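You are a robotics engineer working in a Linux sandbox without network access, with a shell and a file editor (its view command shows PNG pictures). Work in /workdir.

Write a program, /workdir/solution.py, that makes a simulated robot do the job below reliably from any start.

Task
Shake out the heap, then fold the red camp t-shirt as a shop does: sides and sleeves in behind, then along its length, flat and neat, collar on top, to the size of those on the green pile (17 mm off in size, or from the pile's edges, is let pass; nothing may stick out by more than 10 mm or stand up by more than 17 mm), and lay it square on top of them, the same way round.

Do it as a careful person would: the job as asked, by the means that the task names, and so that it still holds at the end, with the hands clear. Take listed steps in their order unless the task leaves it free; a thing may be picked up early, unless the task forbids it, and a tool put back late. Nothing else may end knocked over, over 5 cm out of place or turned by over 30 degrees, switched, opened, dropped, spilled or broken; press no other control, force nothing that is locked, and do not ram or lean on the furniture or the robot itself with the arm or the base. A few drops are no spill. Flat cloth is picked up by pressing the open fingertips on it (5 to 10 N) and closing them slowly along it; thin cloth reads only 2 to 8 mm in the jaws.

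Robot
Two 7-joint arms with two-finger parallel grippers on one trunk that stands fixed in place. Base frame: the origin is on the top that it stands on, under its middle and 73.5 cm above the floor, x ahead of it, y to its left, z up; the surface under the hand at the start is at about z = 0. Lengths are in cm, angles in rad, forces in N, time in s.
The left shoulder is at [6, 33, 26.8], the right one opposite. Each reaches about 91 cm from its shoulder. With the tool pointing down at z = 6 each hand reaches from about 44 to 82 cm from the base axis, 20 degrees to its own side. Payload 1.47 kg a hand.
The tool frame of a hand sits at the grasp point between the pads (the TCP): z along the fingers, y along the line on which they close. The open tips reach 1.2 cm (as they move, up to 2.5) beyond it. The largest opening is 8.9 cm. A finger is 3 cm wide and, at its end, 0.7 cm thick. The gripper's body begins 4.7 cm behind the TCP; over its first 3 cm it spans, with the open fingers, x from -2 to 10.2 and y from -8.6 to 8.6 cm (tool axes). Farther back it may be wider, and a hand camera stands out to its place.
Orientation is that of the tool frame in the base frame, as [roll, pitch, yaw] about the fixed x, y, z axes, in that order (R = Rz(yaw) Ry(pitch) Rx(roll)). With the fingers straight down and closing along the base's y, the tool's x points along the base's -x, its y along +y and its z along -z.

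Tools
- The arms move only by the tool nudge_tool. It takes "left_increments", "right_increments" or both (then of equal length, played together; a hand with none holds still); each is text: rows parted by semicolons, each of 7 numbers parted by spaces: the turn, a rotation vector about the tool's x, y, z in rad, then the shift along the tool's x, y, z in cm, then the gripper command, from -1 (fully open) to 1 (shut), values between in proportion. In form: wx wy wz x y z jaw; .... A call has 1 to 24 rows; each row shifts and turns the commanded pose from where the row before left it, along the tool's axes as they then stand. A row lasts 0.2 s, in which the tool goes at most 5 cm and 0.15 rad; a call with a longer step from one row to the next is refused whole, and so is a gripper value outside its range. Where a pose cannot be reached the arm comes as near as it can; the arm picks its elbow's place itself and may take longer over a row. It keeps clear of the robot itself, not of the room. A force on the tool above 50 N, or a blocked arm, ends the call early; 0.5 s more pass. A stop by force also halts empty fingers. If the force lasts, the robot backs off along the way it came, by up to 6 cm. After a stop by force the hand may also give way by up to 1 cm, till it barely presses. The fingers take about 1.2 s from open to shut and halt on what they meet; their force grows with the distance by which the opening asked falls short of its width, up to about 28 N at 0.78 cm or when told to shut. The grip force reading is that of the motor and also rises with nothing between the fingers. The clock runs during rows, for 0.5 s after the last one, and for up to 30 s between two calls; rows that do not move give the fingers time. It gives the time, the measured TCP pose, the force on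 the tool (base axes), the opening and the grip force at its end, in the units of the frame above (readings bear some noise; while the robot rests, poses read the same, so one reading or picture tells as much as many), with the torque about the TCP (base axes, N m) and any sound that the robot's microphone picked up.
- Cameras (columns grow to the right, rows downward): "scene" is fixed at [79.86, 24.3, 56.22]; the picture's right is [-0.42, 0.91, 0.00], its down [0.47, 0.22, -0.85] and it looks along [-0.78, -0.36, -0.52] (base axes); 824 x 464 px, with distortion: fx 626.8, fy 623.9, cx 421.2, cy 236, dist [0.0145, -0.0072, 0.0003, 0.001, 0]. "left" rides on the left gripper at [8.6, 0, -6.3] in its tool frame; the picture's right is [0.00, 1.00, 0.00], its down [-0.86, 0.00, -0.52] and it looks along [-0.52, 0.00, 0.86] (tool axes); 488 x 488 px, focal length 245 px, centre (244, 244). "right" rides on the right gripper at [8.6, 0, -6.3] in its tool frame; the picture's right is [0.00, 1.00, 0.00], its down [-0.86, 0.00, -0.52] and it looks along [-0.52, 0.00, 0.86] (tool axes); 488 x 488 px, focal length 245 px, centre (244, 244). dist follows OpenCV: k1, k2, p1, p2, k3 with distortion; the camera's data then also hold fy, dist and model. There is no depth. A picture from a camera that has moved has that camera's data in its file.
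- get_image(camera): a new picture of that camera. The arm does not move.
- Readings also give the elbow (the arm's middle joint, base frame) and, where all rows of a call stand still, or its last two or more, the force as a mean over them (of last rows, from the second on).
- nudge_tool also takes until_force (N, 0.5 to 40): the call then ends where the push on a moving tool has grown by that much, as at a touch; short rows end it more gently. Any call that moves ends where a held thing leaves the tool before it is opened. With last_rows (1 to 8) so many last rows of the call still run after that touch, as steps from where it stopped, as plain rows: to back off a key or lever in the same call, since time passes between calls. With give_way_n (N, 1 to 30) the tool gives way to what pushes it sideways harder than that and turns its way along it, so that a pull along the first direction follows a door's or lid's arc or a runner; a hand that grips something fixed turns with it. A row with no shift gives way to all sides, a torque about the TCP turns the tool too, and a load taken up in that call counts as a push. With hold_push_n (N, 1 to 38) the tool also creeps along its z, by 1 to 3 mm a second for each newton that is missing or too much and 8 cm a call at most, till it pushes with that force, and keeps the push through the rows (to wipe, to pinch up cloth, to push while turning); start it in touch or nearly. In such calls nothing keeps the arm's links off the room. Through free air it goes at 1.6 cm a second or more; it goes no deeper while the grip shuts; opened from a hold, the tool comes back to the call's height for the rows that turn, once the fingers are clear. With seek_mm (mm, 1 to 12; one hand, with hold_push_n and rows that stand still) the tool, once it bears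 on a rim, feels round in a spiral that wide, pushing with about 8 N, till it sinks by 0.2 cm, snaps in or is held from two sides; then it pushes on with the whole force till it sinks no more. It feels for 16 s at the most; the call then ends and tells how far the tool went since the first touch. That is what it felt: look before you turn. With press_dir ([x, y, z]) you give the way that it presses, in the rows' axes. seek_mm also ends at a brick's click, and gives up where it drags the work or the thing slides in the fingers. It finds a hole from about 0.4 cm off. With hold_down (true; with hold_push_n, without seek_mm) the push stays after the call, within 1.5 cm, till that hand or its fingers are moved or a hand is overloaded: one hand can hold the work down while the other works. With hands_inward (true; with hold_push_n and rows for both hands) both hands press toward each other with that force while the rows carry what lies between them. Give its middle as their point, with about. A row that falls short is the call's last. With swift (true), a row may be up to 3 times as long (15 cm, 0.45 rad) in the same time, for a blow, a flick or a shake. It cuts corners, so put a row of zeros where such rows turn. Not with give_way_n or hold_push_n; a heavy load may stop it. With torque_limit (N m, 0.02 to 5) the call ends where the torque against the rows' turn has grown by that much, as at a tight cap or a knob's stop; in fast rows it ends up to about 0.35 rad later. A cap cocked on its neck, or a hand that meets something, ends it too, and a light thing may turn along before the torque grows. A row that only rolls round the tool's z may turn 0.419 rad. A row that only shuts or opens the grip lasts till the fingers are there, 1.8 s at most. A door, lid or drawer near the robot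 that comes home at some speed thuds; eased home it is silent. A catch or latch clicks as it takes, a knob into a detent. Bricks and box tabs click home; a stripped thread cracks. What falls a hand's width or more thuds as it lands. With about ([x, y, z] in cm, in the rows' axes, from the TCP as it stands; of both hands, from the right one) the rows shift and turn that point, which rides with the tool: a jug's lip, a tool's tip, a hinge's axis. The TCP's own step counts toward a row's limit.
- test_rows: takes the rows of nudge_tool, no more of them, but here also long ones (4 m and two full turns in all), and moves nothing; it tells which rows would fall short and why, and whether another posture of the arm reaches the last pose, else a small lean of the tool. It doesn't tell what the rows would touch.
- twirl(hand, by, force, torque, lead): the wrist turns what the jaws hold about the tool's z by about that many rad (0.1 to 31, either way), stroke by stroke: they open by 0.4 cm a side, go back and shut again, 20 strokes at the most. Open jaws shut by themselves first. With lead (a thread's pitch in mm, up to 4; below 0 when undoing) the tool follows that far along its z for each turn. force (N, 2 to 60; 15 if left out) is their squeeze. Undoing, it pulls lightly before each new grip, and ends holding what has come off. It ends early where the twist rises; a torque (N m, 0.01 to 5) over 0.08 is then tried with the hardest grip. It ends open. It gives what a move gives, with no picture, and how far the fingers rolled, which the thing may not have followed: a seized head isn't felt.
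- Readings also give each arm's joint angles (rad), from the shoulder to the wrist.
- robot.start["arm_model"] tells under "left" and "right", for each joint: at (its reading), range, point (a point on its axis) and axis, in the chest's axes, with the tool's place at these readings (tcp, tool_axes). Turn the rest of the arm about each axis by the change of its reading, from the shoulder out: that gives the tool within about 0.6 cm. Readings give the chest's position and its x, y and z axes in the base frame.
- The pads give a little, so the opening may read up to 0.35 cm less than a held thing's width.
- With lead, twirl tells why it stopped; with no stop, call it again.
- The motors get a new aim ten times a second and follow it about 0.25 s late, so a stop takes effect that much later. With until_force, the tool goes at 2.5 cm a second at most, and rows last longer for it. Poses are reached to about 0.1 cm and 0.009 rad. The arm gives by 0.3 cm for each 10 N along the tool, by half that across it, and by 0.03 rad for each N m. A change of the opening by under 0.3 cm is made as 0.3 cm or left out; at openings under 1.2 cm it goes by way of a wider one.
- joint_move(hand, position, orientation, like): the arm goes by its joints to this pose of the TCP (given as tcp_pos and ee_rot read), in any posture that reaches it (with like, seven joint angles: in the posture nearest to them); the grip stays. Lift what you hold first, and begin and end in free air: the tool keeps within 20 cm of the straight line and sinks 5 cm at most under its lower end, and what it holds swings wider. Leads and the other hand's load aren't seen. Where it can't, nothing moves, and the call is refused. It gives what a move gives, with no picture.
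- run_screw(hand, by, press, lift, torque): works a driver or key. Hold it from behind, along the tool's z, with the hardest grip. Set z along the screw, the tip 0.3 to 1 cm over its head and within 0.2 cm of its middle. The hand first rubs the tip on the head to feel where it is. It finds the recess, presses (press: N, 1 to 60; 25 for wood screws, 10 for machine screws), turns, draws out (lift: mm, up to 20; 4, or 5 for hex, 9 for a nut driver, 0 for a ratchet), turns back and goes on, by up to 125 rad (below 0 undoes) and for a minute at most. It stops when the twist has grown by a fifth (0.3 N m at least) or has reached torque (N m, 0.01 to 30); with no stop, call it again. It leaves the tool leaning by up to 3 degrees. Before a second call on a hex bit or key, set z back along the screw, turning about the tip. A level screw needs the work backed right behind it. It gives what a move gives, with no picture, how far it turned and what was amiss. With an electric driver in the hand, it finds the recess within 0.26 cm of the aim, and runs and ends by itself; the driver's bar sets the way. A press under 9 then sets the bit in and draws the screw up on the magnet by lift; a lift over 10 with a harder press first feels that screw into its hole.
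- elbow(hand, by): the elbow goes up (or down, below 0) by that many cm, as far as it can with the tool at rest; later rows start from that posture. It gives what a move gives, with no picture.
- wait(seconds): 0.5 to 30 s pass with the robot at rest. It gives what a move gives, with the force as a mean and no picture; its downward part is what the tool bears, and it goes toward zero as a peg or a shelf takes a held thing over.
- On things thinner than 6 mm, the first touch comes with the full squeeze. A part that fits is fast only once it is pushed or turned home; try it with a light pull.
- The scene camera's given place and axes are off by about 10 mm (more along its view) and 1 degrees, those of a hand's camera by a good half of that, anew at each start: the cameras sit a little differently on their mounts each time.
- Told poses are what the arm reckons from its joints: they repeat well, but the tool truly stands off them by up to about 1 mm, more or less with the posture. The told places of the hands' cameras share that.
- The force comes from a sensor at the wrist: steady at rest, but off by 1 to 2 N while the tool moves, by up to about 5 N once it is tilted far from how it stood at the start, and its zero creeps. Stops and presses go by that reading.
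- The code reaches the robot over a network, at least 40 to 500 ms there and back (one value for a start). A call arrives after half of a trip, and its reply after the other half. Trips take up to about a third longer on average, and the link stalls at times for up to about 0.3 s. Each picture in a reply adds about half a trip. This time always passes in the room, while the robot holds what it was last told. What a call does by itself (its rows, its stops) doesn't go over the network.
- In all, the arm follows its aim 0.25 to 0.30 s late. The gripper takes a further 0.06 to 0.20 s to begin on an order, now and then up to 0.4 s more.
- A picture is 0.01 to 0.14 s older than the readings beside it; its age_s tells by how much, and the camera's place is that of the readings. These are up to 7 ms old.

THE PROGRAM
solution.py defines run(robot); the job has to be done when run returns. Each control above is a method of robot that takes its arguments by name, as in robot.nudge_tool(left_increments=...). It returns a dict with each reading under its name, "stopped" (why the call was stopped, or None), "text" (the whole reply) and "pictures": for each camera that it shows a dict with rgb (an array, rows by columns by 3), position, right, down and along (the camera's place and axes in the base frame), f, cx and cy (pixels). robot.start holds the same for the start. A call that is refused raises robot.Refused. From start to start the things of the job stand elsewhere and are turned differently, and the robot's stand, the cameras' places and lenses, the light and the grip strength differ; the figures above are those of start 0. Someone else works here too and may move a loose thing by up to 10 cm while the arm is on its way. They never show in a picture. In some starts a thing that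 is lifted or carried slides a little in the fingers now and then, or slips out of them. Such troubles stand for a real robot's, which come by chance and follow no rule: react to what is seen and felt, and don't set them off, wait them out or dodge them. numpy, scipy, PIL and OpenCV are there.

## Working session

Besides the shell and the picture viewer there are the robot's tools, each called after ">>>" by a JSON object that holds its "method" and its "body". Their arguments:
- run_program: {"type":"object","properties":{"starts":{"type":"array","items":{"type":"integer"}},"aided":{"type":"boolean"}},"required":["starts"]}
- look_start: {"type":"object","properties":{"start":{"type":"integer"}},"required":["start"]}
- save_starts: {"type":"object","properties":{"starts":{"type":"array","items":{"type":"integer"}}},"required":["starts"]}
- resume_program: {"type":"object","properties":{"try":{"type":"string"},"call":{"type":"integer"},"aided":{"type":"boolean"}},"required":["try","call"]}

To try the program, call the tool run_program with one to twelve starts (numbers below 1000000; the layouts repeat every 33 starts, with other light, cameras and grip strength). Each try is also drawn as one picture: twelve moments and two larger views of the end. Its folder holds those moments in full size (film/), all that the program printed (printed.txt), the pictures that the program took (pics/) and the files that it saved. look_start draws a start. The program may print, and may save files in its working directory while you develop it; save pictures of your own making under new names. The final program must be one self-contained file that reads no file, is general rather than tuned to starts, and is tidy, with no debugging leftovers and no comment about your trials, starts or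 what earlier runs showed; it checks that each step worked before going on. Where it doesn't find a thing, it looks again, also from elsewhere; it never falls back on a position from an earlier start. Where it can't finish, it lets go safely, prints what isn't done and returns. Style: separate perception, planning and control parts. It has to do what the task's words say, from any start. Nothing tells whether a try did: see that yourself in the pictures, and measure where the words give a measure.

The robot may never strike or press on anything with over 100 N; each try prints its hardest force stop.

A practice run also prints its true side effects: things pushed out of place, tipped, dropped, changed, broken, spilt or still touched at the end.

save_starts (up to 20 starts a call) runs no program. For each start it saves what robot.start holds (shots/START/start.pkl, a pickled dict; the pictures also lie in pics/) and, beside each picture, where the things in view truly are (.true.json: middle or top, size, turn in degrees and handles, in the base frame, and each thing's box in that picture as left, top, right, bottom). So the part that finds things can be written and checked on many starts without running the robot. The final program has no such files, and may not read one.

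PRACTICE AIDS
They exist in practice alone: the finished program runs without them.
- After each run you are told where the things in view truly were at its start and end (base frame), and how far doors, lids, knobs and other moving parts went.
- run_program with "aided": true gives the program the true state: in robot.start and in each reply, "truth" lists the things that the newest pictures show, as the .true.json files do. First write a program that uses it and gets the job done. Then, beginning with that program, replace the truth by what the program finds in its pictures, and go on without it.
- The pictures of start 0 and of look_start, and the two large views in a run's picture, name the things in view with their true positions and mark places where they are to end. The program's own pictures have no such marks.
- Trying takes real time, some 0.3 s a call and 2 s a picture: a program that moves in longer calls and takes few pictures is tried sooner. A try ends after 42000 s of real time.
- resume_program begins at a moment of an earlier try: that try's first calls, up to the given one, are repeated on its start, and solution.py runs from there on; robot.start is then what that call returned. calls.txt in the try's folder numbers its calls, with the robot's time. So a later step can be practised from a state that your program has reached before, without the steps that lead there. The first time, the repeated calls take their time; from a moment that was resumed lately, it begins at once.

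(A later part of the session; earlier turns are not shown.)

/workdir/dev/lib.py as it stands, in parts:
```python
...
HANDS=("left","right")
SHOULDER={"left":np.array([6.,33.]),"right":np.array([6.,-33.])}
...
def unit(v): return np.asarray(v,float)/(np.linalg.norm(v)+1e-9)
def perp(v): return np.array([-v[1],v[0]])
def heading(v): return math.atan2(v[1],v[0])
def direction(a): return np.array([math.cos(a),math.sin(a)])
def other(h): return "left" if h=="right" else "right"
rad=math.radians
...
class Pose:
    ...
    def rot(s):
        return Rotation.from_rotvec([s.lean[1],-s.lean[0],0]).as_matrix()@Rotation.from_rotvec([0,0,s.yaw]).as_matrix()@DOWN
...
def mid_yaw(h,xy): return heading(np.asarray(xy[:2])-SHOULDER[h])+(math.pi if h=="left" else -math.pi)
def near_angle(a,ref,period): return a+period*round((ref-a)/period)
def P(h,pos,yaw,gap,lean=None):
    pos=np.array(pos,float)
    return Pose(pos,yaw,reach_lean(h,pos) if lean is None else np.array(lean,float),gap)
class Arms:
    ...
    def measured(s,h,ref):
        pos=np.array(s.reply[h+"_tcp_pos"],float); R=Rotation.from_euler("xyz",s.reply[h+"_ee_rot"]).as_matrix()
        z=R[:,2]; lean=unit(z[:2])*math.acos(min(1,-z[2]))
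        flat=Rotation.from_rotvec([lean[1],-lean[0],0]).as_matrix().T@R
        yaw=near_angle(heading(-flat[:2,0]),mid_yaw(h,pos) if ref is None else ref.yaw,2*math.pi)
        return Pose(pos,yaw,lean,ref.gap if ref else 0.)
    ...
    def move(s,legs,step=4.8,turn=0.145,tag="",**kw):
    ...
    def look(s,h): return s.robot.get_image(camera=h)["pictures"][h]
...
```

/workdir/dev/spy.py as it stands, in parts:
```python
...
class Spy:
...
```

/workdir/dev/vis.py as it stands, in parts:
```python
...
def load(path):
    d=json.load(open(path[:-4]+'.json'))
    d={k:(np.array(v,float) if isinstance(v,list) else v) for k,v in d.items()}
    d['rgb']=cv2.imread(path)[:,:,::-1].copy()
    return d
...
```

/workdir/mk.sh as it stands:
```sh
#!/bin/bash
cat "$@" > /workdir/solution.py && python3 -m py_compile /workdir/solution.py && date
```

```bash
cd /workdir; cat dev/e5.py; cat dev/vis.py; cat dev/show.py; cat dev/mont.py
```

```text
def shake(A,hands,amp=12,n=2):
    up={h:A.measured(h,A.aim[h]) for h in hands}; dn={h:replace(p,pos=p.pos-[0,0,amp]) for h,p in up.items()}
    A.move([dn,{"rows":1},up,{"rows":1}]*n,step=14.5,swift=True,tag="shake")
def far_tip(pic,a):
    Q=cells(red_mask(pic)); Q=Q[Q[:,1]>a[1]]
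    tip=Q[np.argmax(np.linalg.norm(Q-a,axis=1))]
    d=unit(tip-Q[np.linalg.norm(Q-tip,axis=1)<4].mean(0))
    return tip,d
def grip_yaw(h,xy,d): return near_angle(heading(d),mid_yaw(h,xy),math.pi)
def lift_two(A,width,H,x=48,yc=-10):
    cur={h:A.measured(h,A.aim[h]) for h in HANDS}
    line=heading(cur["left"].pos[:2]-cur["right"].pos[:2]); sep=np.linalg.norm(cur["left"].pos-cur["right"].pos)
    sg={"left":1,"right":-1}
    yaw={h:near_angle(math.pi/2,cur[h].yaw+math.pi/2-line,math.pi) for h in HANDS}
    for h in HANDS:
        m=mid_yaw(h,(x,yc+sg[h]*width/2))
        if abs(yaw[h]-m)>rad(160): yaw[h]=near_angle(yaw[h],m,math.pi)
    A.move([{h:replace(cur[h],pos=cur[h].pos+[0,0,8]) for h in HANDS},{h:P(h,[x,yc+sg[h]*width/2,H],yaw[h],0) for h in HANDS}],tag="lift2")
    return yaw
def stretch(A,extra,force=4):
    cur={h:A.measured(h,A.aim[h]) for h in HANDS}; d=unit(cur["left"].pos-cur["right"].pos)
    A.move([{"left":replace(cur["left"],pos=cur["left"].pos+d*extra/2),"right":replace(cur["right"],pos=cur["right"].pos-d*extra/2)}],step=0.5,until_force=force,tag="stretch")
    return np.linalg.norm(A.aim["left"].pos-A.aim["right"].pos)
def lay_two(A,hang,x0,x1,yaw):
    cur={h:A.measured(h,A.aim[h]) for h in HANDS}; s=np.sign(x1-x0)
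    at=lambda x,z,gap=0:{h:P(h,[x,cur[h].pos[1],z],yaw[h],gap) for h in HANDS}
    A.move([at(x0,hang+3),at(x1-s*6,6),at(x1,3.6)],tag="lay2",step=4)
    A.move([{**at(x1,3.6,3),"rows":3},at(x1+s,10,4)],tag="release")
def observe(A,xy,h="right"):
    o=other(h)
    A.move([{h:view_pose(h,xy),o:P(o,[32,SHOULDER[o][1]*1.05,35],A.aim[o].yaw if abs(A.aim[o].yaw-mid_yaw(o,[32,SHOULDER[o][1]]))<2.6 else mid_yaw(o,[32,SHOULDER[o][1]]),4)}],tag="observe")
    return A.look(h)
def run(robot):
    robot=Spy(robot); A=Arms(robot); R,L="right","left"
    c=np.array(robot.truth["centre"]); rng=np.random.default_rng(int(c[0]*100)+1)
    p=c[:2]+rng.uniform(-3,3,2); y=mid_yaw(R,p)+0.6
    A.move([{L:P(L,[32,33,40],rad(120),4),R:P(R,[*p,20],y,4)}],tag="top")
    A.move([{R:P(R,[*p,6.5],y,4)},{R:P(R,[*p,6.5],y,0),"rows":2}],tag="top")
    a=np.array([40,-42.])
    for rnd in range(2):
        cur=A.measured(R,A.aim[R]); y=near_angle(math.pi/2,cur.yaw,math.pi) if rnd else rad(-90)
        if abs(y-mid_yaw(R,a))>2.6: y=near_angle(y,mid_yaw(R,a),math.pi)
        hang=[40,54][rnd]
        A.move([{R:replace(cur,pos=cur.pos+[0,0,12])},{R:P(R,[40,3,hang+5],y,0)}],tag="lift")
        shake(A,[R],n=1)
        A.move([{R:P(R,[40,6,hang],y,0)},{R:P(R,[40,-34,12],y,0)},{R:P(R,[*a,4],y,0)}],tag="lay")
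        if rnd==0:
            A.move([{R:P(R,[*a,4],y,4),"rows":3},{R:P(R,[*a,12],y,4)},{R:view_pose(R,[40,-22])}],tag="release")
            tip,d=far_tip(A.look(R),a); q=tip-1.8*d
            pinch(A,{R:(q,grip_yaw(R,q,d))})
        else:
            A.move([{L:view_pose(L,[40,-5],height=45)}],tag="view")
            tip,d=far_tip(A.look(L),a); q=tip-1.8*d
            pinch(A,{L:(q,grip_yaw(L,q,d))})
    sep=np.linalg.norm(A.aim[L].pos-A.aim[R].pos)
    yaw=lift_two(A,sep-1,42)
    w=stretch(A,14); robot.log("width",w); robot.tag="hung"; A.look("scene")
    shake(A,HANDS,amp=8,n=1)
    lay_two(A,34,56,22,yaw)
    for rnd in range(2):
        pic=observe(A,[40,-10]); T=np.array(robot.truth["own_corners"])
        m=red_mask(pic); Q=cells(m); cnt=cv2.findContours(m.astype(np.uint8),cv2.RETR_EXTERNAL,cv2.CHAIN_APPROX_NONE)[0][0][:,0,::-1]*RES+[X0,Y0]
        ex=[np.linalg.norm(cnt-t[:2],axis=1).min()<2.0 for t in T]; robot.log("exposed",ex)
        if ex[0] and ex[1] and np.linalg.norm(T[0]-T[1])>16: pair,W,hang=(0,1),24,46
        elif ex[2] and ex[3]: pair,W,hang=(2,3),42,36
        else: break
        pts=sorted([T[k,:2] for k in pair],key=lambda t:t[1]+0.3*t[0]); tg={}
        for h,t in zip((R,L),pts):
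            q=t+1.8*unit(Q[np.linalg.norm(Q-t,axis=1)<5].mean(0)-t); tg[h]=(q,grip_yaw(h,q,pts[1]-pts[0]))
        robot.log("pair",pair,tg)
        A.move([{h:P(h,[*q,25],y,4) for h,(q,y) in tg.items()}],tag="over")
        pinch(A,tg)
        sep=np.linalg.norm(A.aim[L].pos-A.aim[R].pos)
        yaw=lift_two(A,max(min(sep,W+4),W),hang+6)
        w=stretch(A,12); robot.log("width",w); robot.tag="hung"; A.look("scene")
        shake(A,HANDS,amp=8,n=1)
        lay_two(A,hang,62,17 if pair==(0,1) else 24,yaw)
    observe(A,[40,-10])
import json, numpy as np, cv2, pickle, glob
def load(path):
    d=json.load(open(path[:-4]+'.json'))
    d={k:(np.array(v,float) if isinstance(v,list) else v) for k,v in d.items()}
    d['rgb']=cv2.imread(path)[:,:,::-1].copy()
    return d
def project(p,P):
    q=np.asarray(P,float)-p['position']
    z=q@p['along']; zz=np.where(z>1e-3,z,np.nan)
    x=q@p['right']/zz; y=q@p['down']/zz
    if 'dist' in p:
        k1,k2,p1,p2,k3=p['dist']; r2=x*x+y*y; s=1+k1*r2+k2*r2**2+k3*r2**3
        x,y=x*s+2*p1*x*y+p2*(r2+2*x*x),y*s+p1*(r2+2*y*y)+2*p2*x*y
    return np.stack([p['cx']+p['f']*x-0.5,p['cy']+p.get('fy',p['f'])*y-0.5],-1)
def ortho(p,x0=-20,x1=90,y0=-80,y1=80,res=0.25,z=0,img=None):
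    "rows = x (down), cols = y (right)"
    X,Y=np.meshgrid(np.arange(x0,x1,res),np.arange(y0,y1,res),indexing='ij')
    uv=np.nan_to_num(project(p,np.stack([X,Y,np.full_like(X,z)],-1)),nan=-10).astype(np.float32)
    return cv2.remap(p['rgb'] if img is None else img,uv[...,0],uv[...,1],cv2.INTER_LINEAR)
def grid(im,x0,y0,res,step=10):
    im=im.copy()
    for x in range(int(np.ceil(x0/step))*step,int(x0+im.shape[0]*res),step):
        r=int((x-x0)/res); im[r,::3]=(0,255,255); cv2.putText(im,str(x),(2,r-2),0,0.35,(0,255,255),1)
    for y in range(int(np.ceil(y0/step))*step,int(y0+im.shape[1]*res),step):
        c=int((y-y0)/res); im[::3,c]=(0,255,255); cv2.putText(im,str(y),(c+2,10),0,0.35,(0,255,255),1)
    return im
import sys,os; sys.path.insert(0,'/workdir/dev')
from vis import *; from mont import mont
def looks(d):
    rec=pickle.load(open(d+'/rec.pkl','rb'))[1:]
    fs=[f for f in sorted(glob.glob(d+'/pics/*.png')) if not os.path.basename(f).startswith('000_')]
    fs=fs[len(fs)-len(rec):] if len(fs)>len(rec) else fs
    for f,r in zip(fs,rec):
        t=[t for t in (r['truth'] or []) if 'red' in t['name']]
        yield f,r,(t[0] if t else None)
def tile(f,t,box=(5,70,-50,25),res=0.19,z=0.6,label=''):
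    o=ortho(load(f),*box,res=res,z=z)
    if t:
        for k,c in enumerate(t['own_corners']+[t['neck']]):
            cv2.putText(o,'HhSsN'[k],(int((c[1]-box[2])/res)-4,int((c[0]-box[0])/res)+4),0,0.45,(255,255,0),1)
    cv2.putText(o,label,(5,15),0,0.5,(255,255,255),2)
    return o[:,:,::-1]
if __name__=='__main__':
    ims=[]
    for d in sys.argv[2:]:
        for f,r,t in looks(d):
            if r['cam']!='scene': ims.append(tile(f,t,label=d[-7:]+' '+str(r['n'])))
    mont(ims,int(sys.argv[1]),1900//int(sys.argv[1]),'/workdir/dev/m.png')
import cv2, numpy as np, sys
def mont(files, cols, w, out):
    ims=[]
    for f in files:
        im=cv2.imread(f) if isinstance(f,str) else f
        h=int(im.shape[0]*w/im.shape[1]); im=cv2.resize(im,(w,h),interpolation=cv2.INTER_AREA)
        if isinstance(f,str): cv2.putText(im,f[-28:],(3,12),0,0.4,(255,255,0),1)
        ims.append(im)
    H=max(i.shape[0] for i in ims)
    ims=[np.pad(i,((0,H-i.shape[0]),(0,0),(0,0))) for i in ims]
    while len(ims)%cols: ims.append(np.zeros_like(ims[0]))
    cv2.imwrite(out,np.vstack([np.hstack(ims[i:i+cols]) for i in range(0,len(ims),cols)]))
if __name__=='__main__':
    mont(sys.argv[4:],int(sys.argv[2]),int(sys.argv[3]),sys.argv[1])
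```

View /workdir/start0/pics/000_scene.png

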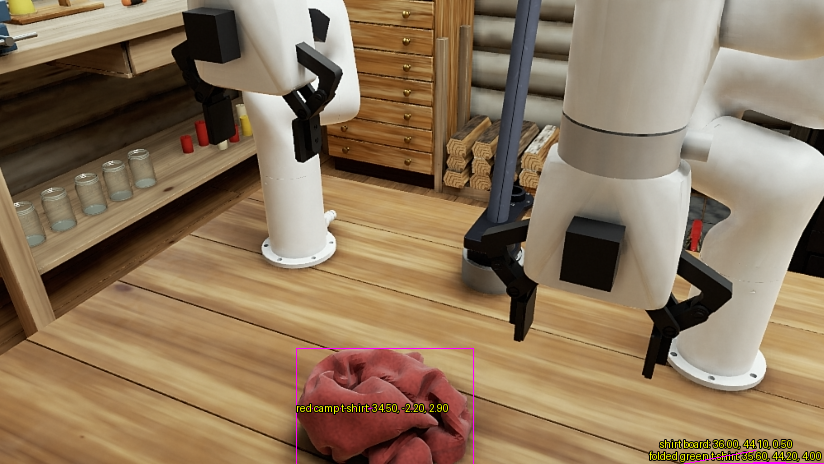

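```bash
cd /workdir; python3 dev/show.py 5 runs/008_start6 runs/008_start8 runs/008_start9; cat runs/008_start6/log.txt | cut -c1-220; ls runs/008_start6 runs/008_start6/film
```

```text
[1] top t=3.7 real=3 | l [31.95, 33.04, 39.96] F[0.2, 0.1, 0.1] g3.93 e53 | r [54.72, -4.0, 20.06] F[0.1, 0.1, 0.1] g3.96 e52 
[2] top t=11.7 real=121 | l [31.97, 33.02, 39.95] F[0.2, 0.0, 0.2] g3.93 e53 | r [54.74, -4.06, 6.44] F[0.2, -0.2, 0.0] g0.4 e49 
[3] lift t=14.4 real=170 | l [31.97, 33.02, 39.95] F[0.3, 0.0, 0.0] g3.93 e53 | r [39.97, 3.0, 45.01] F[0.8, 0.1, -0.5] g0.4 e55 
[4] shake t=16.1 real=193 | l [31.97, 33.01, 39.95] F[0.2, -0.1, 0.1] g3.93 e53 | r [40.0, 2.93, 45.02] F[0.1, 0.0, -0.8] g0.4 e55 
[5] lay t=20.1 real=255 | l [31.96, 33.01, 39.95] F[0.2, -0.1, 0.2] g3.93 e53 | r [40.14, -42.09, 3.99] F[0.1, 0.5, 1.1] g0.4 e56 
[6] release t=24.2 real=291 | l [31.97, 33.02, 39.95] F[0.1, -0.1, 0.2] g3.96 e53 | r [33.92, -23.78, 47.27] F[0.2, 0.7, 0.1] g3.93 e52 
[7] look right release {'own_corners': [[40.0, -8.4, 0.4], [35.5, -15.3, 1.2], [36.9, -28.7, 3.0], [47.0, -14.6, 1.1]], 'neck': [40.1, -34.2, 4.1], 'lies_open': 0.27, 'top_z': 6.4}
[8] approach t=28.3 real=298 | l [31.97, 33.02, 39.95] F[0.3, 0.1, 0.2] g3.96 e53 | r [39.3, -10.07, 3.01] F[0.4, 0.1, 0.1] g3.93 e55 
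[9] pinch t=36.9 real=403 | l [31.96, 33.02, 39.95] F[0.3, 0.1, 0.3] g3.96 e53 | r [39.53, -10.02, 2.64] F[0.2, 0.6, 5.3] g0.6 e54 
[10] lift t=40.1 real=441 | l [31.97, 33.02, 39.96] F[0.4, 0.0, 0.2] g3.96 e53 | r [40.23, 2.93, 58.53] F[-0.1, 0.8, -0.9] g0.6 e56 
[11] shake t=42.0 real=458 | l [31.97, 33.03, 39.95] F[0.2, -0.2, 0.3] g3.96 e53 | r [40.21, 2.92, 58.64] F[-0.2, 0.8, -0.1] g0.6 e56 
[12] lay t=46.4 real=502 | l [31.97, 33.02, 39.95] F[0.3, -0.2, 0.1] g3.96 e53 | r [39.71, -42.25, 4.07] F[0.4, 0.3, 0.1] g0.6 e56 
[13] view t=48.8 real=536 | l [35.92, -0.38, 36.46] F[0.3, 0.0, 0.3] g3.93 e55 | r [39.73, -42.15, 4.08] F[0.1, 0.1, 0.2] g0.6 e56 
[14] look left view {'own_corners': [[39.8, -41.7, 1.5], [41.0, -23.3, 2.9], [40.6, -2.5, 1.6], [51.0, -22.0, 0.1]], 'neck': [43.9, -7.1, 1.7], 'lies_open': 0.37, 'top_z': 4.2}
[15] approach t=52.3 real=586 | l [41.12, -4.77, 3.0] F[0.3, -0.1, 0.4] g3.96 e50 | r [39.73, -42.15, 4.08] F[0.1, 0.2, 0.1] g0.6 e56 
[16] pinch t=61.3 real=720 | l [41.14, -4.94, 2.7] F[-0.1, 0.0, 5.8] g0.52 e50 | r [39.73, -42.15, 4.08] F[0.1, 0.2, 0.2] g0.6 e56 
[17] lift2 t=64.7 real=764 | l [48.26, 8.1, 41.54] F[0.1, -0.4, 0.1] g0.48 e55 | r [47.94, -28.16, 41.94] F[0.2, 0.2, -0.7] g0.6 e56 
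[18] stretch t=68.1 real=805 | l [48.24, 14.05, 41.47] F[0.3, -3.5, 0.0] g0.48 e56 | r [47.96, -33.98, 42.09] F[0.2, 3.2, -0.3] g0.6 e56 STOP stopped in row 14 (right hand): the force on the tool changed by as much as wa
width 48.03481758058419
[19] look scene hung {'own_corners': [[48.0, -33.4, 39.5], [46.6, -17.3, 26.4], [47.4, 16.1, 38.9], [48.8, -23.4, 11.7]], 'neck': [48.6, 0.4, 20.1], 'lies_open': 0.17, 'top_z': 41.5}
[20] shake t=69.6 real=825 | l [48.24, 14.05, 41.47] F[0.0, -3.3, -0.1] g0.48 e56 | r [47.89, -33.95, 42.02] F[0.4, 3.3, -0.5] g0.6 e56 
[21] lay2 t=73.4 real=874 | l [22.06, 14.1, 3.71] F[0.3, -3.5, 0.3] g0.48 e56 | r [21.94, -34.06, 3.78] F[0.6, 2.8, 0.6] g0.6 e53 
[22] release t=76.1 real=892 | l [20.9, 14.2, 9.89] F[0.1, 0.1, 0.4] g4.0 e52 | r [20.99, -33.89, 9.89] F[0.1, -0.4, 0.0] g4.0 e42 
[23] observe t=78.9 real=894 | l [31.87, 34.72, 35.08] F[-0.1, 0.0, 0.4] g4.0 e52 | r [34.84, -13.54, 47.43] F[0.1, 1.1, 0.4] g4.0 e54 
[24] look right observe {'own_corners': [[21.0, -34.9, 3.0], [32.6, -18.6, 0.2], [17.0, 6.5, 1.1], [48.8, -23.6, 0.5]], 'neck': [38.8, -0.2, 0.3], 'lies_open': 0.62, 'top_z': 4.5}
exposed [np.True_, np.False_, np.True_, np.True_]
pair (2, 3) {'right': (array([ 47.02013603, -23.33151488]), -3.899534067653141), 'left': (array([17.71708686,  4.84900441]), 2.3836512395264453)}
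[25] over t=82.1 real=897 | l [17.79, 4.75, 24.88] F[0.1, 0.2, 0.6] g4.0 e46 | r [47.03, -23.4, 25.05] F[-0.1, 0.2, 0.2] g4.0 e57 
[26] approach t=84.1 real=901 | l [17.68, 4.82, 3.05] F[0.0, 0.0, 0.9] g4.0 e49 | r [47.04, -23.34, 2.95] F[0.1, -0.1, 0.1] g4.0 e54 
[27] pinch t=93.1 real=991 | l [17.78, 4.69, 2.65] F[-1.0, -0.1, 6.2] g0.48 e49 | r [47.17, -23.38, 2.67] F[-1.2, -1.2, 6.0] g0.48 e54 
[28] lift2 t=97.0 real=1031 | l [48.06, 10.99, 41.77] F[0.1, -0.3, -0.1] g0.48 e56 | r [48.16, -30.98, 41.71] F[0.1, 0.1, -0.3] g0.48 e57 
[29] stretch t=99.4 real=1053 | l [47.96, 14.24, 41.79] F[0.1, -3.5, 0.1] g0.48 e56 | r [48.15, -34.18, 41.71] F[0.1, 3.5, -0.5] g0.48 e57 STOP stopped in row 9 (left hand): the force on the tool changed by as much as wa
width 48.42043886624739
[30] look scene hung {'own_corners': [[46.6, -24.5, 8.8], [48.3, 4.8, 10.6], [48.0, 16.5, 40.2], [48.3, -35.8, 39.7]], 'neck': [49.7, -8.3, 34.2], 'lies_open': 0.12, 'top_z': 41.9}
[31] shake t=100.9 real=1071 | l [48.01, 14.23, 41.78] F[0.0, -3.5, 0.0] g0.48 e56 | r [48.1, -34.15, 41.66] F[0.1, 3.3, -0.2] g0.48 e57 
[32] lay2 t=105.1 real=1122 | l [24.12, 14.29, 3.71] F[0.3, -4.0, 0.5] g0.48 e55 | r [24.01, -34.23, 3.71] F[0.3, 3.6, -0.2] g0.48 e54 
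[33] release t=106.5 real=1133 | l [23.36, 14.42, 6.71] F[-0.1, 0.1, 0.5] g3.48 e53 | r [23.82, -34.19, 4.07] F[0.1, 0.0, 0.0] g3.52 e53  right hand out of reach, approached as far as the arm can: row 4 (row 4: the arm w
[34] observe t=110.7 real=1137 | l [32.21, 34.57, 35.01] F[0.0, -0.2, 0.2] g3.96 e52 | r [34.84, -13.44, 47.39] F[0.0, 0.5, 0.0] g4.0 e54 
[35] look right observe {'own_corners': [[50.0, -25.4, 0.2], [52.6, 5.9, 0.9], [21.0, 17.2, 1.0], [20.1, -25.6, 0.6]], 'neck': [31.3, -2.5, 1.2], 'lies_open': 0.67, 'top_z': 3.2}
exposed [np.True_, np.True_, np.True_, np.True_]
pair (0, 1) {'right': (array([ 48.80526284, -24.0536705 ]), -1.6536731483246134), 'left': (array([51.3055238 ,  4.64926767]), 1.4879195052651797)}
[36] over t=114.0 real=1140 | l [51.37, 4.74, 25.08] F[0.0, -0.1, 0.3] g3.96 e54 | r [48.77, -24.05, 24.97] F[0.1, 0.0, -0.1] g4.0 e56 
[37] approach t=116.8 real=1148 | l [51.17, 4.52, 2.86] F[0.0, 0.0, 0.5] g3.96 e49 | r [48.73, -24.08, 2.98] F[0.2, -0.2, -0.1] g4.0 e54 
[38] pinch t=127.7 real=1220 | l [51.4, 4.39, 2.66] F[-1.0, 0.1, 5.7] g0.52 e49 | r [48.94, -24.0, 2.65] F[-1.1, -0.1, 6.1] g0.48 e54 
[39] lift2 t=130.6 real=1240 | l [48.03, 3.81, 51.7] F[0.1, 0.1, 0.0] g0.44 e55 | r [47.99, -24.13, 51.73] F[-0.2, -0.3, -0.2] g0.44 e56 
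[40] stretch t=132.9 real=1256 | l [47.97, 6.94, 51.68] F[0.4, -2.4, -0.1] g0.44 e56 | r [48.01, -27.16, 51.61] F[0.1, 2.3, -0.4] g0.29 e56 STOP stopped in row 9 (right hand): the force on the tool changed by as much as 
width 34.1000953077847
[41] look scene hung {'own_corners': [[48.1, -27.5, 49.1], [48.4, 7.6, 49.5], [50.0, 6.9, 15.0], [50.4, -27.4, 15.4]], 'neck': [48.7, -8.2, 9.2], 'lies_open': 0.11, 'top_z': 50.9}
[42] shake t=134.4 real=1266 | l [48.03, 6.85, 51.71] F[0.2, -2.3, -0.3] g0.44 e56 | r [48.09, -27.18, 51.7] F[0.0, 2.4, -0.3] g0.29 e56 
[43] lay2 t=139.4 real=1302 | l [17.2, 7.0, 3.57] F[0.5, -3.6, 0.1] g0.33 e56 | r [17.03, -27.12, 3.35] F[0.8, 2.9, 0.2] g0.29 e53 
[44] release t=141.7 real=1314 | l [15.95, 6.93, 9.96] F[0.3, 0.0, 0.0] g4.0 e53 | r [16.15, -27.21, 10.1] F[0.1, -0.7, -0.2] g4.0 e42 
[45] observe t=145.3 real=1317 | l [32.11, 34.51, 34.97] F[0.2, 0.0, 0.1] g4.0 e52 | r [34.62, -13.51, 47.38] F[-0.3, 0.7, -0.1] g4.0 e54 
[46] look right observe {'own_corners': [[13.6, -21.5, 2.2], [15.8, 8.3, 1.6], [41.7, 7.1, 0.1], [46.1, -28.3, 0.1]], 'neck': [55.4, -9.3, 0.2], 'lies_open': 0.86, 'top_z': 3.4}
runs/008_start6:
calls.txt
film
film.png
log.txt
pics
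printed.txt
rec.pkl
solution.py

runs/008_start6/film:
00_0s.png
01_20s.png
02_37s.png
03_49s.png
04_68s.png
05_73s.png
06_84s.png
07_99s.png
08_105s.png
09_117s.png
10_133s.png
11_145s.png
```

View /workdir/dev/m.png

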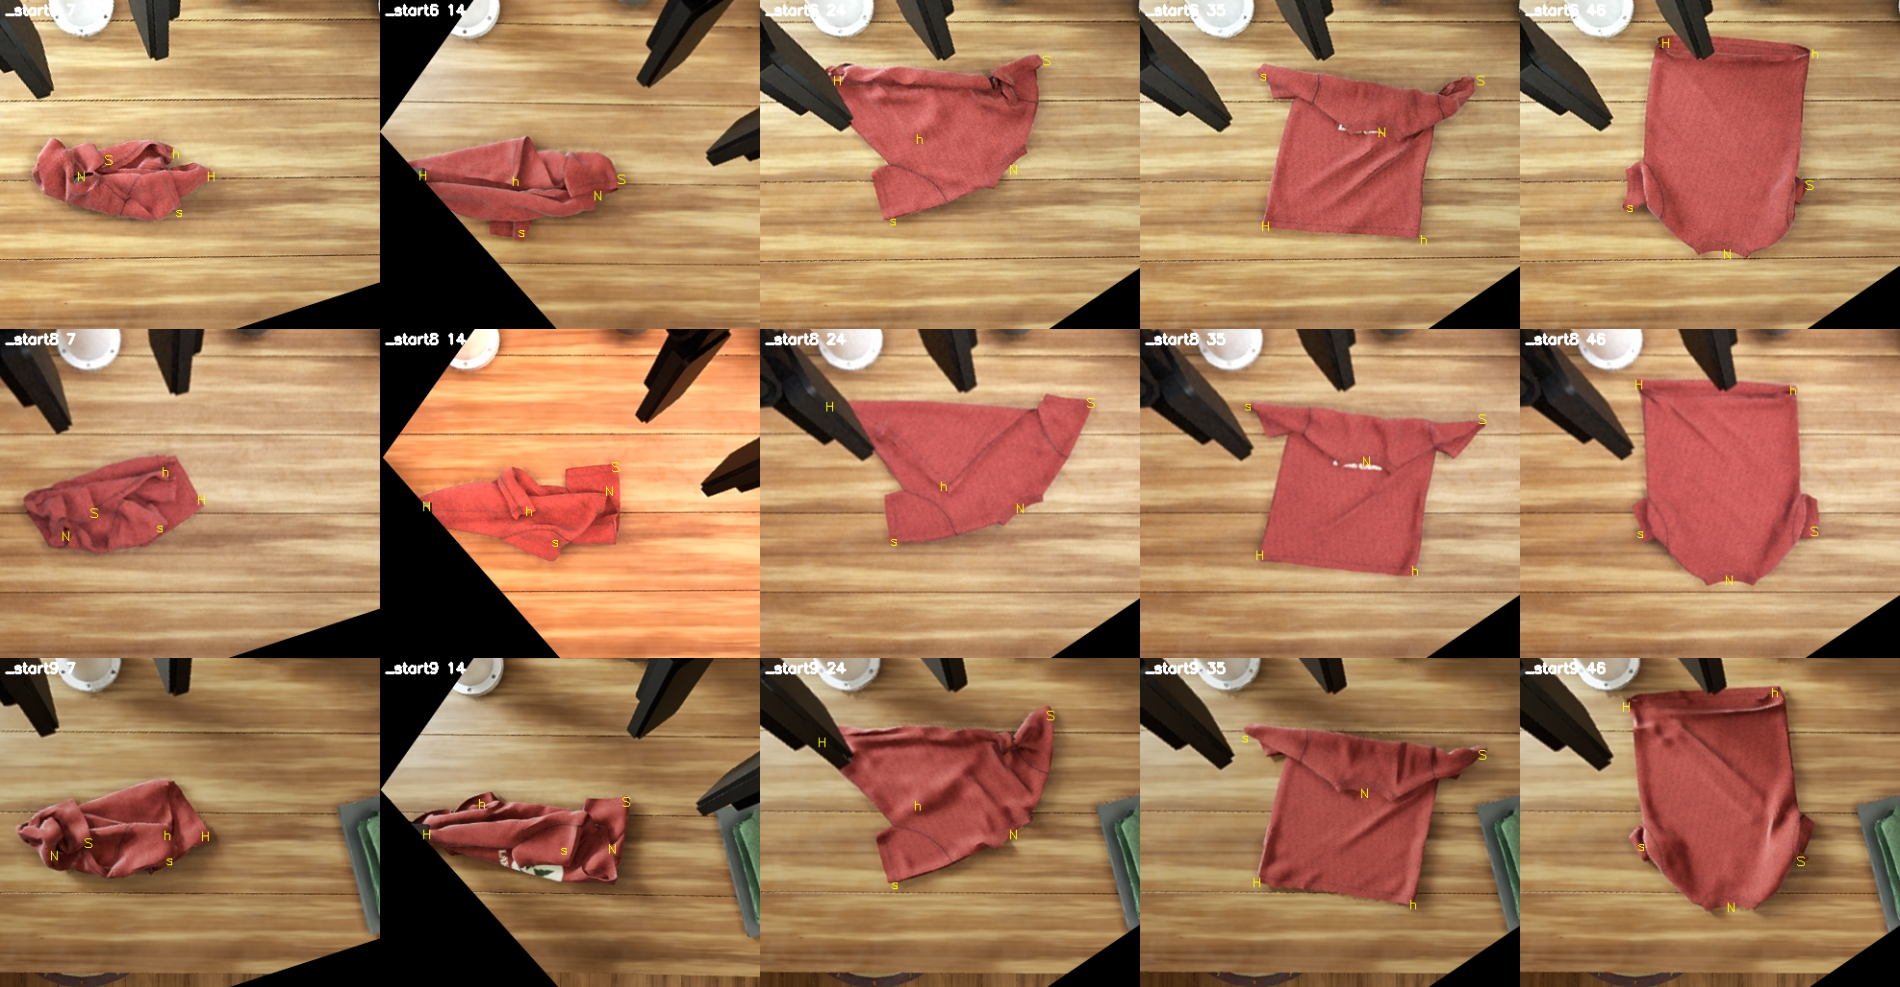

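```bash
cd /workdir; python3 - <<'E'
import json,glob,numpy as np
for s in range(33):
    T={}
    for f in glob.glob(f'shots/{s}/pics/*.true.json'):
        d=json.load(open(f))
        if s==1 and 'left' in f: print(json.dumps(d)[:1500])
        for t in (d if isinstance(d,list) else d.get('things',[])):
            T.setdefault(t['name'],[]).append(t)
    out=[]
    for n,l in T.items():
        t=max(l,key=lambda t:(t.get('centre') or t.get('top') or [0,0,0])[2])
        out.append(f"{n[:12]} {t.get('centre')} {t.get('yaw',t.get('turn',''))}")
    print(s,' | '.join(sorted(out)))
E
cat dev/tab.py | head -30
```

```text
0 folded green [35.6, 44.2, 4.0] 118.0 | red camp t-s [34.5, -2.2, 2.9]  | shirt board [36.0, 44.1, 0.5] 117.0
{"time_s": 0.0, "things": [{"name": "red camp t-shirt", "centre": [49.4, -4.7, 2.9], "corners": [[45.5, 5.2, 1.3], [40.0, -10.9, 0.2], [55.4, -12.1, 5.6], [58.8, -0.3, 0.8]], "top_z": 9.2, "own_corners": [[43.9, -2.6, 0.1], [50.2, -2.2, 0.1], [57.0, -0.2, 0.2], [43.0, -8.7, 0.1]], "lies_open": 0.2, "neck": [55.3, -4.4, 1.7], "box": [70, 183, 194, 299]}, {"name": "folded green t-shirt", "centre": [51.8, 41.4, 4.0], "size": [18.9, 22.9, 2.1], "yaw": 102.0, "tilt": 0, "foot_top_z": [3.0, 5.1], "box": [338, 200, 459, 314]}, {"name": "folded green t-shirt", "centre": [51.9, 40.5, 1.9], "size": [18.9, 22.9, 2.1], "yaw": 99.0, "tilt": 0, "foot_top_z": [0.7, 3.1], "box": [333, 200, 424, 308]}, {"name": "shirt board", "centre": [52.2, 41.2, 0.5], "size": [21.0, 26.0, 0.9], "yaw": 100.0, "tilt": 0, "foot_top_z": [0.0, 0.9], "box": [321, 176, 460, 312]}]}
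1 folded green [51.8, 41.4, 4.0] 102.0 | red camp t-s [49.4, -4.7, 2.9]  | shirt board [52.2, 41.2, 0.5] 100.0
2 folded green [34.3, 51.2, 4.0] 71.0 | red camp t-s [24.4, 7.3, 2.9]  | shirt board [34.4, 50.8, 0.5] 69.0
3 folded green [40.4, 24.5, 4.0] 116.0 | red camp t-s [34.3, -10.0, 2.9]  | shirt board [40.8, 24.4, 0.5] 115.0
4 folded green [53.6, 28.0, 4.0] 67.0 | red camp t-s [22.4, -2.4, 2.9]  | shirt board [53.8, 27.6, 0.5] 66.0
5 folded green [42.4, 38.3, 4.0] 104.0 | red camp t-s [35.7, 8.0, 2.9]  | shirt board [42.7, 38.0, 0.5] 103.0
6 folded green [50.2, 41.6, 4.0] 104.0 | red camp t-s [53.3, -2.2, 2.9]  | shirt board [50.5, 41.3, 0.5] 102.0
7 folded green [45.2, 35.2, 4.0] 108.0 | red camp t-s [36.0, -8.2, 2.9]  | shirt board [45.6, 35.0, 0.5] 107.0
8 folded green [51.6, 40.8, 4.0] 76.0 | red camp t-s [41.7, -7.1, 2.9] 
9 folded green [44.1, 29.9, 4.0] 106.0 | red camp t-s [44.3, -8.7, 2.9]  | shirt board [44.5, 29.7, 0.5] 105.0
10 folded green [50.9, 24.0, 4.0] 67.0 | red camp t-s [50.4, -9.4, 2.9]  | shirt board [51.0, 23.6, 0.5] 66.0
11 folded green [49.7, 37.9, 4.0] 106.0 | red camp t-s [43.7, 0.0, 2.9]  | shirt board [50.0, 37.7, 0.5] 105.0
12 folded green [31.6, 12.1, 4.0] 112.0 | red camp t-s [30.2, -16.5, 2.9]  | shirt board [32.0, 11.9, 0.5] 111.0
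13 folded green [43.6, 35.9, 4.0] 90.0 | red camp t-s [38.1, 0.1, 2.9]  | shirt board [43.9, 35.6, 0.5] 89.0
14 folded green [24.9, 25.0, 4.0] 148.0 | red camp t-s [37.1, 2.9, 2.9]  | shirt board [25.3, 25.1, 0.5] 147.0
15 folded green [29.1, 14.4, 4.0] 128.0 | red camp t-s [46.1, -11.7, 2.9]  | shirt board [29.5, 14.3, 0.5] 127.0
16 folded green [50.3, 27.1, 4.0] 103.0 | red camp t-s [46.2, -7.9, 2.9]  | shirt board [50.6, 26.9, 0.5] 101.0
17 folded green [49.0, 28.2, 4.0] 92.0 | red camp t-s [48.1, 1.9, 2.9]  | shirt board [49.3, 27.9, 0.5] 90.0
18 folded green [29.4, 25.9, 4.0] 105.0 | red camp t-s [22.6, -14.3, 2.9]  | shirt board [29.8, 25.7, 0.5] 104.0
19 folded green [50.3, 32.0, 4.0] 93.0 | red camp t-s [49.3, -3.2, 2.9]  | shirt board [50.6, 31.7, 0.5] 92.0
20 folded green [29.0, 30.0, 4.0] 95.0 | red camp t-s [21.1, -5.6, 2.9]  | shirt board [29.3, 29.7, 0.5] 94.0
21 folded green [35.2, 28.8, 4.0] 93.0 | red camp t-s [28.4, 1.3, 2.9]  | shirt board [35.5, 28.5, 0.5] 91.0
22 folded green [49.8, 31.6, 4.0] 69.0 | red camp t-s [41.0, -10.4, 2.9]  | shirt board [50.0, 31.2, 0.5] 67.0
23 folded green [50.7, 27.0, 4.0] 86.0 | red camp t-s [51.1, -12.2, 2.9]  | shirt board [50.9, 26.7, 0.5] 85.0
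24 folded green [44.4, 27.2, 4.0] 70.0 | red camp t-s [44.4, -10.1, 2.9]  | shirt board [44.5, 26.8, 0.5] 69.0
25 folded green [28.3, 20.3, 4.0] 77.0 | red camp t-s [27.2, -12.3, 2.9]  | shirt board [28.5, 20.0, 0.5] 76.0
26 folded green [38.8, 32.9, 4.0] 116.0 | red camp t-s [32.9, -12.0, 2.9]  | shirt board [39.2, 32.8, 0.5] 115.0
27 folded green [42.0, 40.5, 4.0] 124.0 | red camp t-s [31.8, 5.8, 2.9]  | shirt board [42.4, 40.4, 0.5] 123.0
28 folded green [39.5, 40.3, 4.0] 79.0 | red camp t-s [30.7, -3.2, 2.9]  | shirt board [39.7, 39.9, 0.5] 78.0
29 folded green [52.7, 46.8, 4.0] 78.0 | red camp t-s [50.3, 5.6, 2.9]  | shirt board [52.9, 46.5, 0.5] 77.0
30 folded green [32.7, 28.4, 4.0] 72.0 | red camp t-s [28.7, -1.7, 2.9]  | shirt board [32.9, 28.1, 0.5] 71.0
31 folded green [57.3, 9.7, 4.0] 67.0 | red camp t-s [18.6, -10.9, 2.9] 
32 folded green [38.9, 21.5, 4.0] 88.0 | red camp t-s [35.4, -16.7, 2.9]  | shirt board [39.1, 21.2, 0.5] 86.0
import json,glob,pickle,numpy as np
for s in list(range(35))+[37]:
    th={}
    for c in ['scene','left','right']:
        for t in json.load(open(f'shots/{s}/pics/000_{c}.true.json'))['things']:
            th[(t['name'],tuple(t['centre']))]=t
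    d=pickle.load(open(f'shots/{s}/start.pkl','rb'))
    print(s,'L',d['left_tcp_pos'],'R',d['right_tcp_pos'],'cam',d['pictures']['scene']['position'], d['pictures']['scene']['rgb'].shape, d['pictures']['left']['f'], d['arm_model']['left']['point'][0])
    for k,t in th.items():
        if 'red' in k[0]: print('   red',t['centre'],'own',t['own_corners'],'neck',t['neck'],t['top_z'])
        else: print('   ',t['name'],t['centre'],t.get('size'),t.get('yaw'))
```

```bash
cd /workdir; cat > dev/f1.py <<'E'
def TP(tip,yaw,gap,lean=(0,0)):
    p=Pose(np.zeros(3),yaw,np.array(lean,float),gap); p.pos=np.array(tip,float)-2.5*p.rot()[:,2]; return p
def top_view(h,xy,height=60,yaw=None,gap=0.):
    yaw=mid_yaw(h,xy) if yaw is None else yaw
    p=Pose(np.zeros(3),yaw,-direction(yaw)*rad(13.5),gap)
    p.pos=np.array([*xy,height])-p.rot()@np.array([8.6,0,-6.3]); return p
def park(A,h,z=35):
    xy=[32,SHOULDER[h][1]*1.05]; m=mid_yaw(h,xy)
    return P(h,[*xy,z],float(np.clip(A.aim[h].yaw,m-2.2,m+2.2)),4)
def observe(A,xy,height=58,h="right",tag="observe"):
    A.move([{h:top_view(h,xy,height,yaw=-math.pi if h=="right" else math.pi,gap=4),other(h):park(A,other(h))}],tag=tag)
    return A.look(h)
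def grip_yaw(h,xy,d): return near_angle(heading(d),mid_yaw(h,xy),math.pi)
def close_yaw(h,xy,d,away=None):
    "fingers close along d"
    y=grip_yaw(h,xy,perp(d))
    if away is not None and -direction(y)@away<0:
        m=mid_yaw(h,xy); y+=math.pi if y<m else -math.pi
    return y
def edge_pinch(A,tg,gap=3.5,push=6,shift=1.0):
    "tg: hand -> (inner finger's place, inward direction, yaw)"
    at=lambda z,g,k:{h:P(h,[*(q-n*k),z],y,g) for h,(q,n,y) in tg.items()}
    A.move([at(14,gap,gap/2),at(7,gap,gap/2),{**at(3.0,gap,gap/2),"rows":3}],tag="approach")
    now={h:A.measured(h,A.aim[h]) for h in tg}
    A.move([{**now,"rows":3},{**{h:replace(p,gap=0.,pos=p.pos+[*(tg[h][1]*max(0.07,shift*gap/2)),0]) for h,p in now.items()},"rows":6},{"rows":1}],hold_push_n=push,tag="pinch")
def tip(A,h): p=A.measured(h,A.aim[h]); return p.pos+2.5*p.rot()[:,2]
def fold(A,hands,c,n,k=0.75,tilt=45,zend=1.5,short=1.0,steps=10):
    t0={h:tip(A,h) for h in hands}; legs=[]
    for i in range(1,steps+1):
        f=i/steps; a=math.pi*f; leg={}
        for h in hands:
            d=(c-t0[h][:2])@n
            xy=t0[h][:2]+n*(2*d-short)*(1-math.cos(a))/2
            leg[h]=TP([*xy,t0[h][2]+(zend-t0[h][2])*f+k*d*math.sin(a)],A.aim[h].yaw,0,-n*rad(tilt)*f)
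        legs.append(leg)
    A.move(legs,tag="fold",step=3.5)
    A.look(hands[0])
    end=legs[-1]
    A.move([{**{h:replace(p,gap=2.5) for h,p in end.items()},"rows":2},{h:replace(p,gap=2.5,pos=p.pos-4*p.rot()[:,2]) for h,p in end.items()},
            {h:P(h,p.pos+[*(n*3),14],p.yaw,3.5) for h,p in end.items()}],tag="release")
def frame(T):
    C=np.array(T["own_corners"])[:,:2]; N=np.array(T["neck"])[:2]; o=(C[0]+C[1])/2; v=unit(N-o); u=perp(v)
    return C,N,o,u,v
def run(robot):
    robot=Spy(robot); A=Arms(robot); R,L="right","left"
    A.look(R); C,N,o,u,v=frame(robot.truth); mid=(o+N)/2
    sl=sorted(C[2:],key=lambda t:t[1]); tg={}
    for h,t,s in ((R,sl[0],-1),(L,sl[1],1)):
        q=t-v*2.5-s*u*1.8; tg[h]=(q,-s*u,close_yaw(h,q,u))
    edge_pinch(A,tg); A.look(R); A.look(L)
    goal={R:o+v*30.5-u*22,L:o+v*30.5+u*22}
    A.move([{h:TP([*(tip(A,h)[:2]+goal[h])/2,5],A.aim[h].yaw,0) for h in HANDS},{h:TP([*goal[h],3],A.aim[h].yaw,0) for h in HANDS},{h:TP([*goal[h],0.8],A.aim[h].yaw,0) for h in HANDS}],step=2,tag="pull")
    A.move([{**{h:TP([*goal[h],0.8],A.aim[h].yaw,3) for h in HANDS},"rows":2},{h:TP([*goal[h],12],A.aim[h].yaw,3) for h in HANDS}],tag="release")
    observe(A,mid); C,N,o,u,v=frame(robot.truth)
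    for s in (-1,1):
        hem=max(C[:2],key=lambda t:s*(t-o)@u); slv=max(C[2:],key=lambda t:s*(t-o)@u); n=-s*u
        hh,hs=(L,R) if s<0 else (R,L)
        q1=hem+v*2.5+n*2.5; q2=slv-v*3.5+n*4
        edge_pinch(A,{hh:(q1,n,close_yaw(hh,q1,n,-v)),hs:(q2,n,close_yaw(hs,q2,n,v))})
        fold(A,[hh,hs],o+s*u*9.45,n)
        observe(A,mid)
    tg={}
    for h,s in ((R,-1),(L,1)):
        q=N-v*3.8+s*u*6.8; tg[h]=(q,-v,close_yaw(h,q,v,s*u))
    edge_pinch(A,tg)
    fold(A,[R,L],N-v*22.5,-v,zend=3,steps=14)
    observe(A,o+v*8,height=45)
    A.look("scene")
E
./mk.sh dev/lib.py dev/spy.py dev/f1.py; cat runs/008_start8/calls.txt | tail -4 | cut -c1-200
```

```text
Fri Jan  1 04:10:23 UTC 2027
43 135.6 s nudge_tool
44 138.0 s nudge_tool
45 141.9 s nudge_tool
46 142.1 s get_image
```

>>> {"method": "resume_program", "body": {"try": "008_start8", "call": 45, "aided": true}}

```text
start 8: the program ran to its end; ended at 221 s after 34 calls; force stops 0; side effects: none; picture: runs/009_start8/film.png
truly, at the start (base frame, cm): red camp t-shirt middle [41.7, -7.1, 2.9], its own corners (two of the hem, then the upper outer ends) [[36.8, -3.9, 0.1], [43.1, -4.9, 0.1], [50.1, -4.5, 0.2], [34.6, -9.6, 0.1]], the middle of its top edge [47.5, -8.3, 1.7], 20% lying open; folded green t-shirt middle [51.6, 40.8, 4.0], turned 76.0 degrees
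truly, at the end (base frame, cm): red camp t-shirt middle [27.9, -10.5, 1.9], its own corners (two of the hem, then the upper outer ends) [[21.1, -18.1, 2.5], [20.5, -4.3, 2.0], [29.8, -0.3, 2.6], [28.8, -16.1, 0.4]], the middle of its top edge [19.0, -10.1, 1.3], 28% lying open; folded green t-shirt middle [51.6, 40.8, 4.0], turned 76.0 degrees; folded green t-shirt middle [51.7, 40.6, 1.9], turned 73.0 degrees; shirt board middle [51.8, 40.4, 0.5], turned 74.0 degrees
```

```bash
ls /workdir/runs | tail -3
```

```text
008_start8
008_start9
009_start8
```

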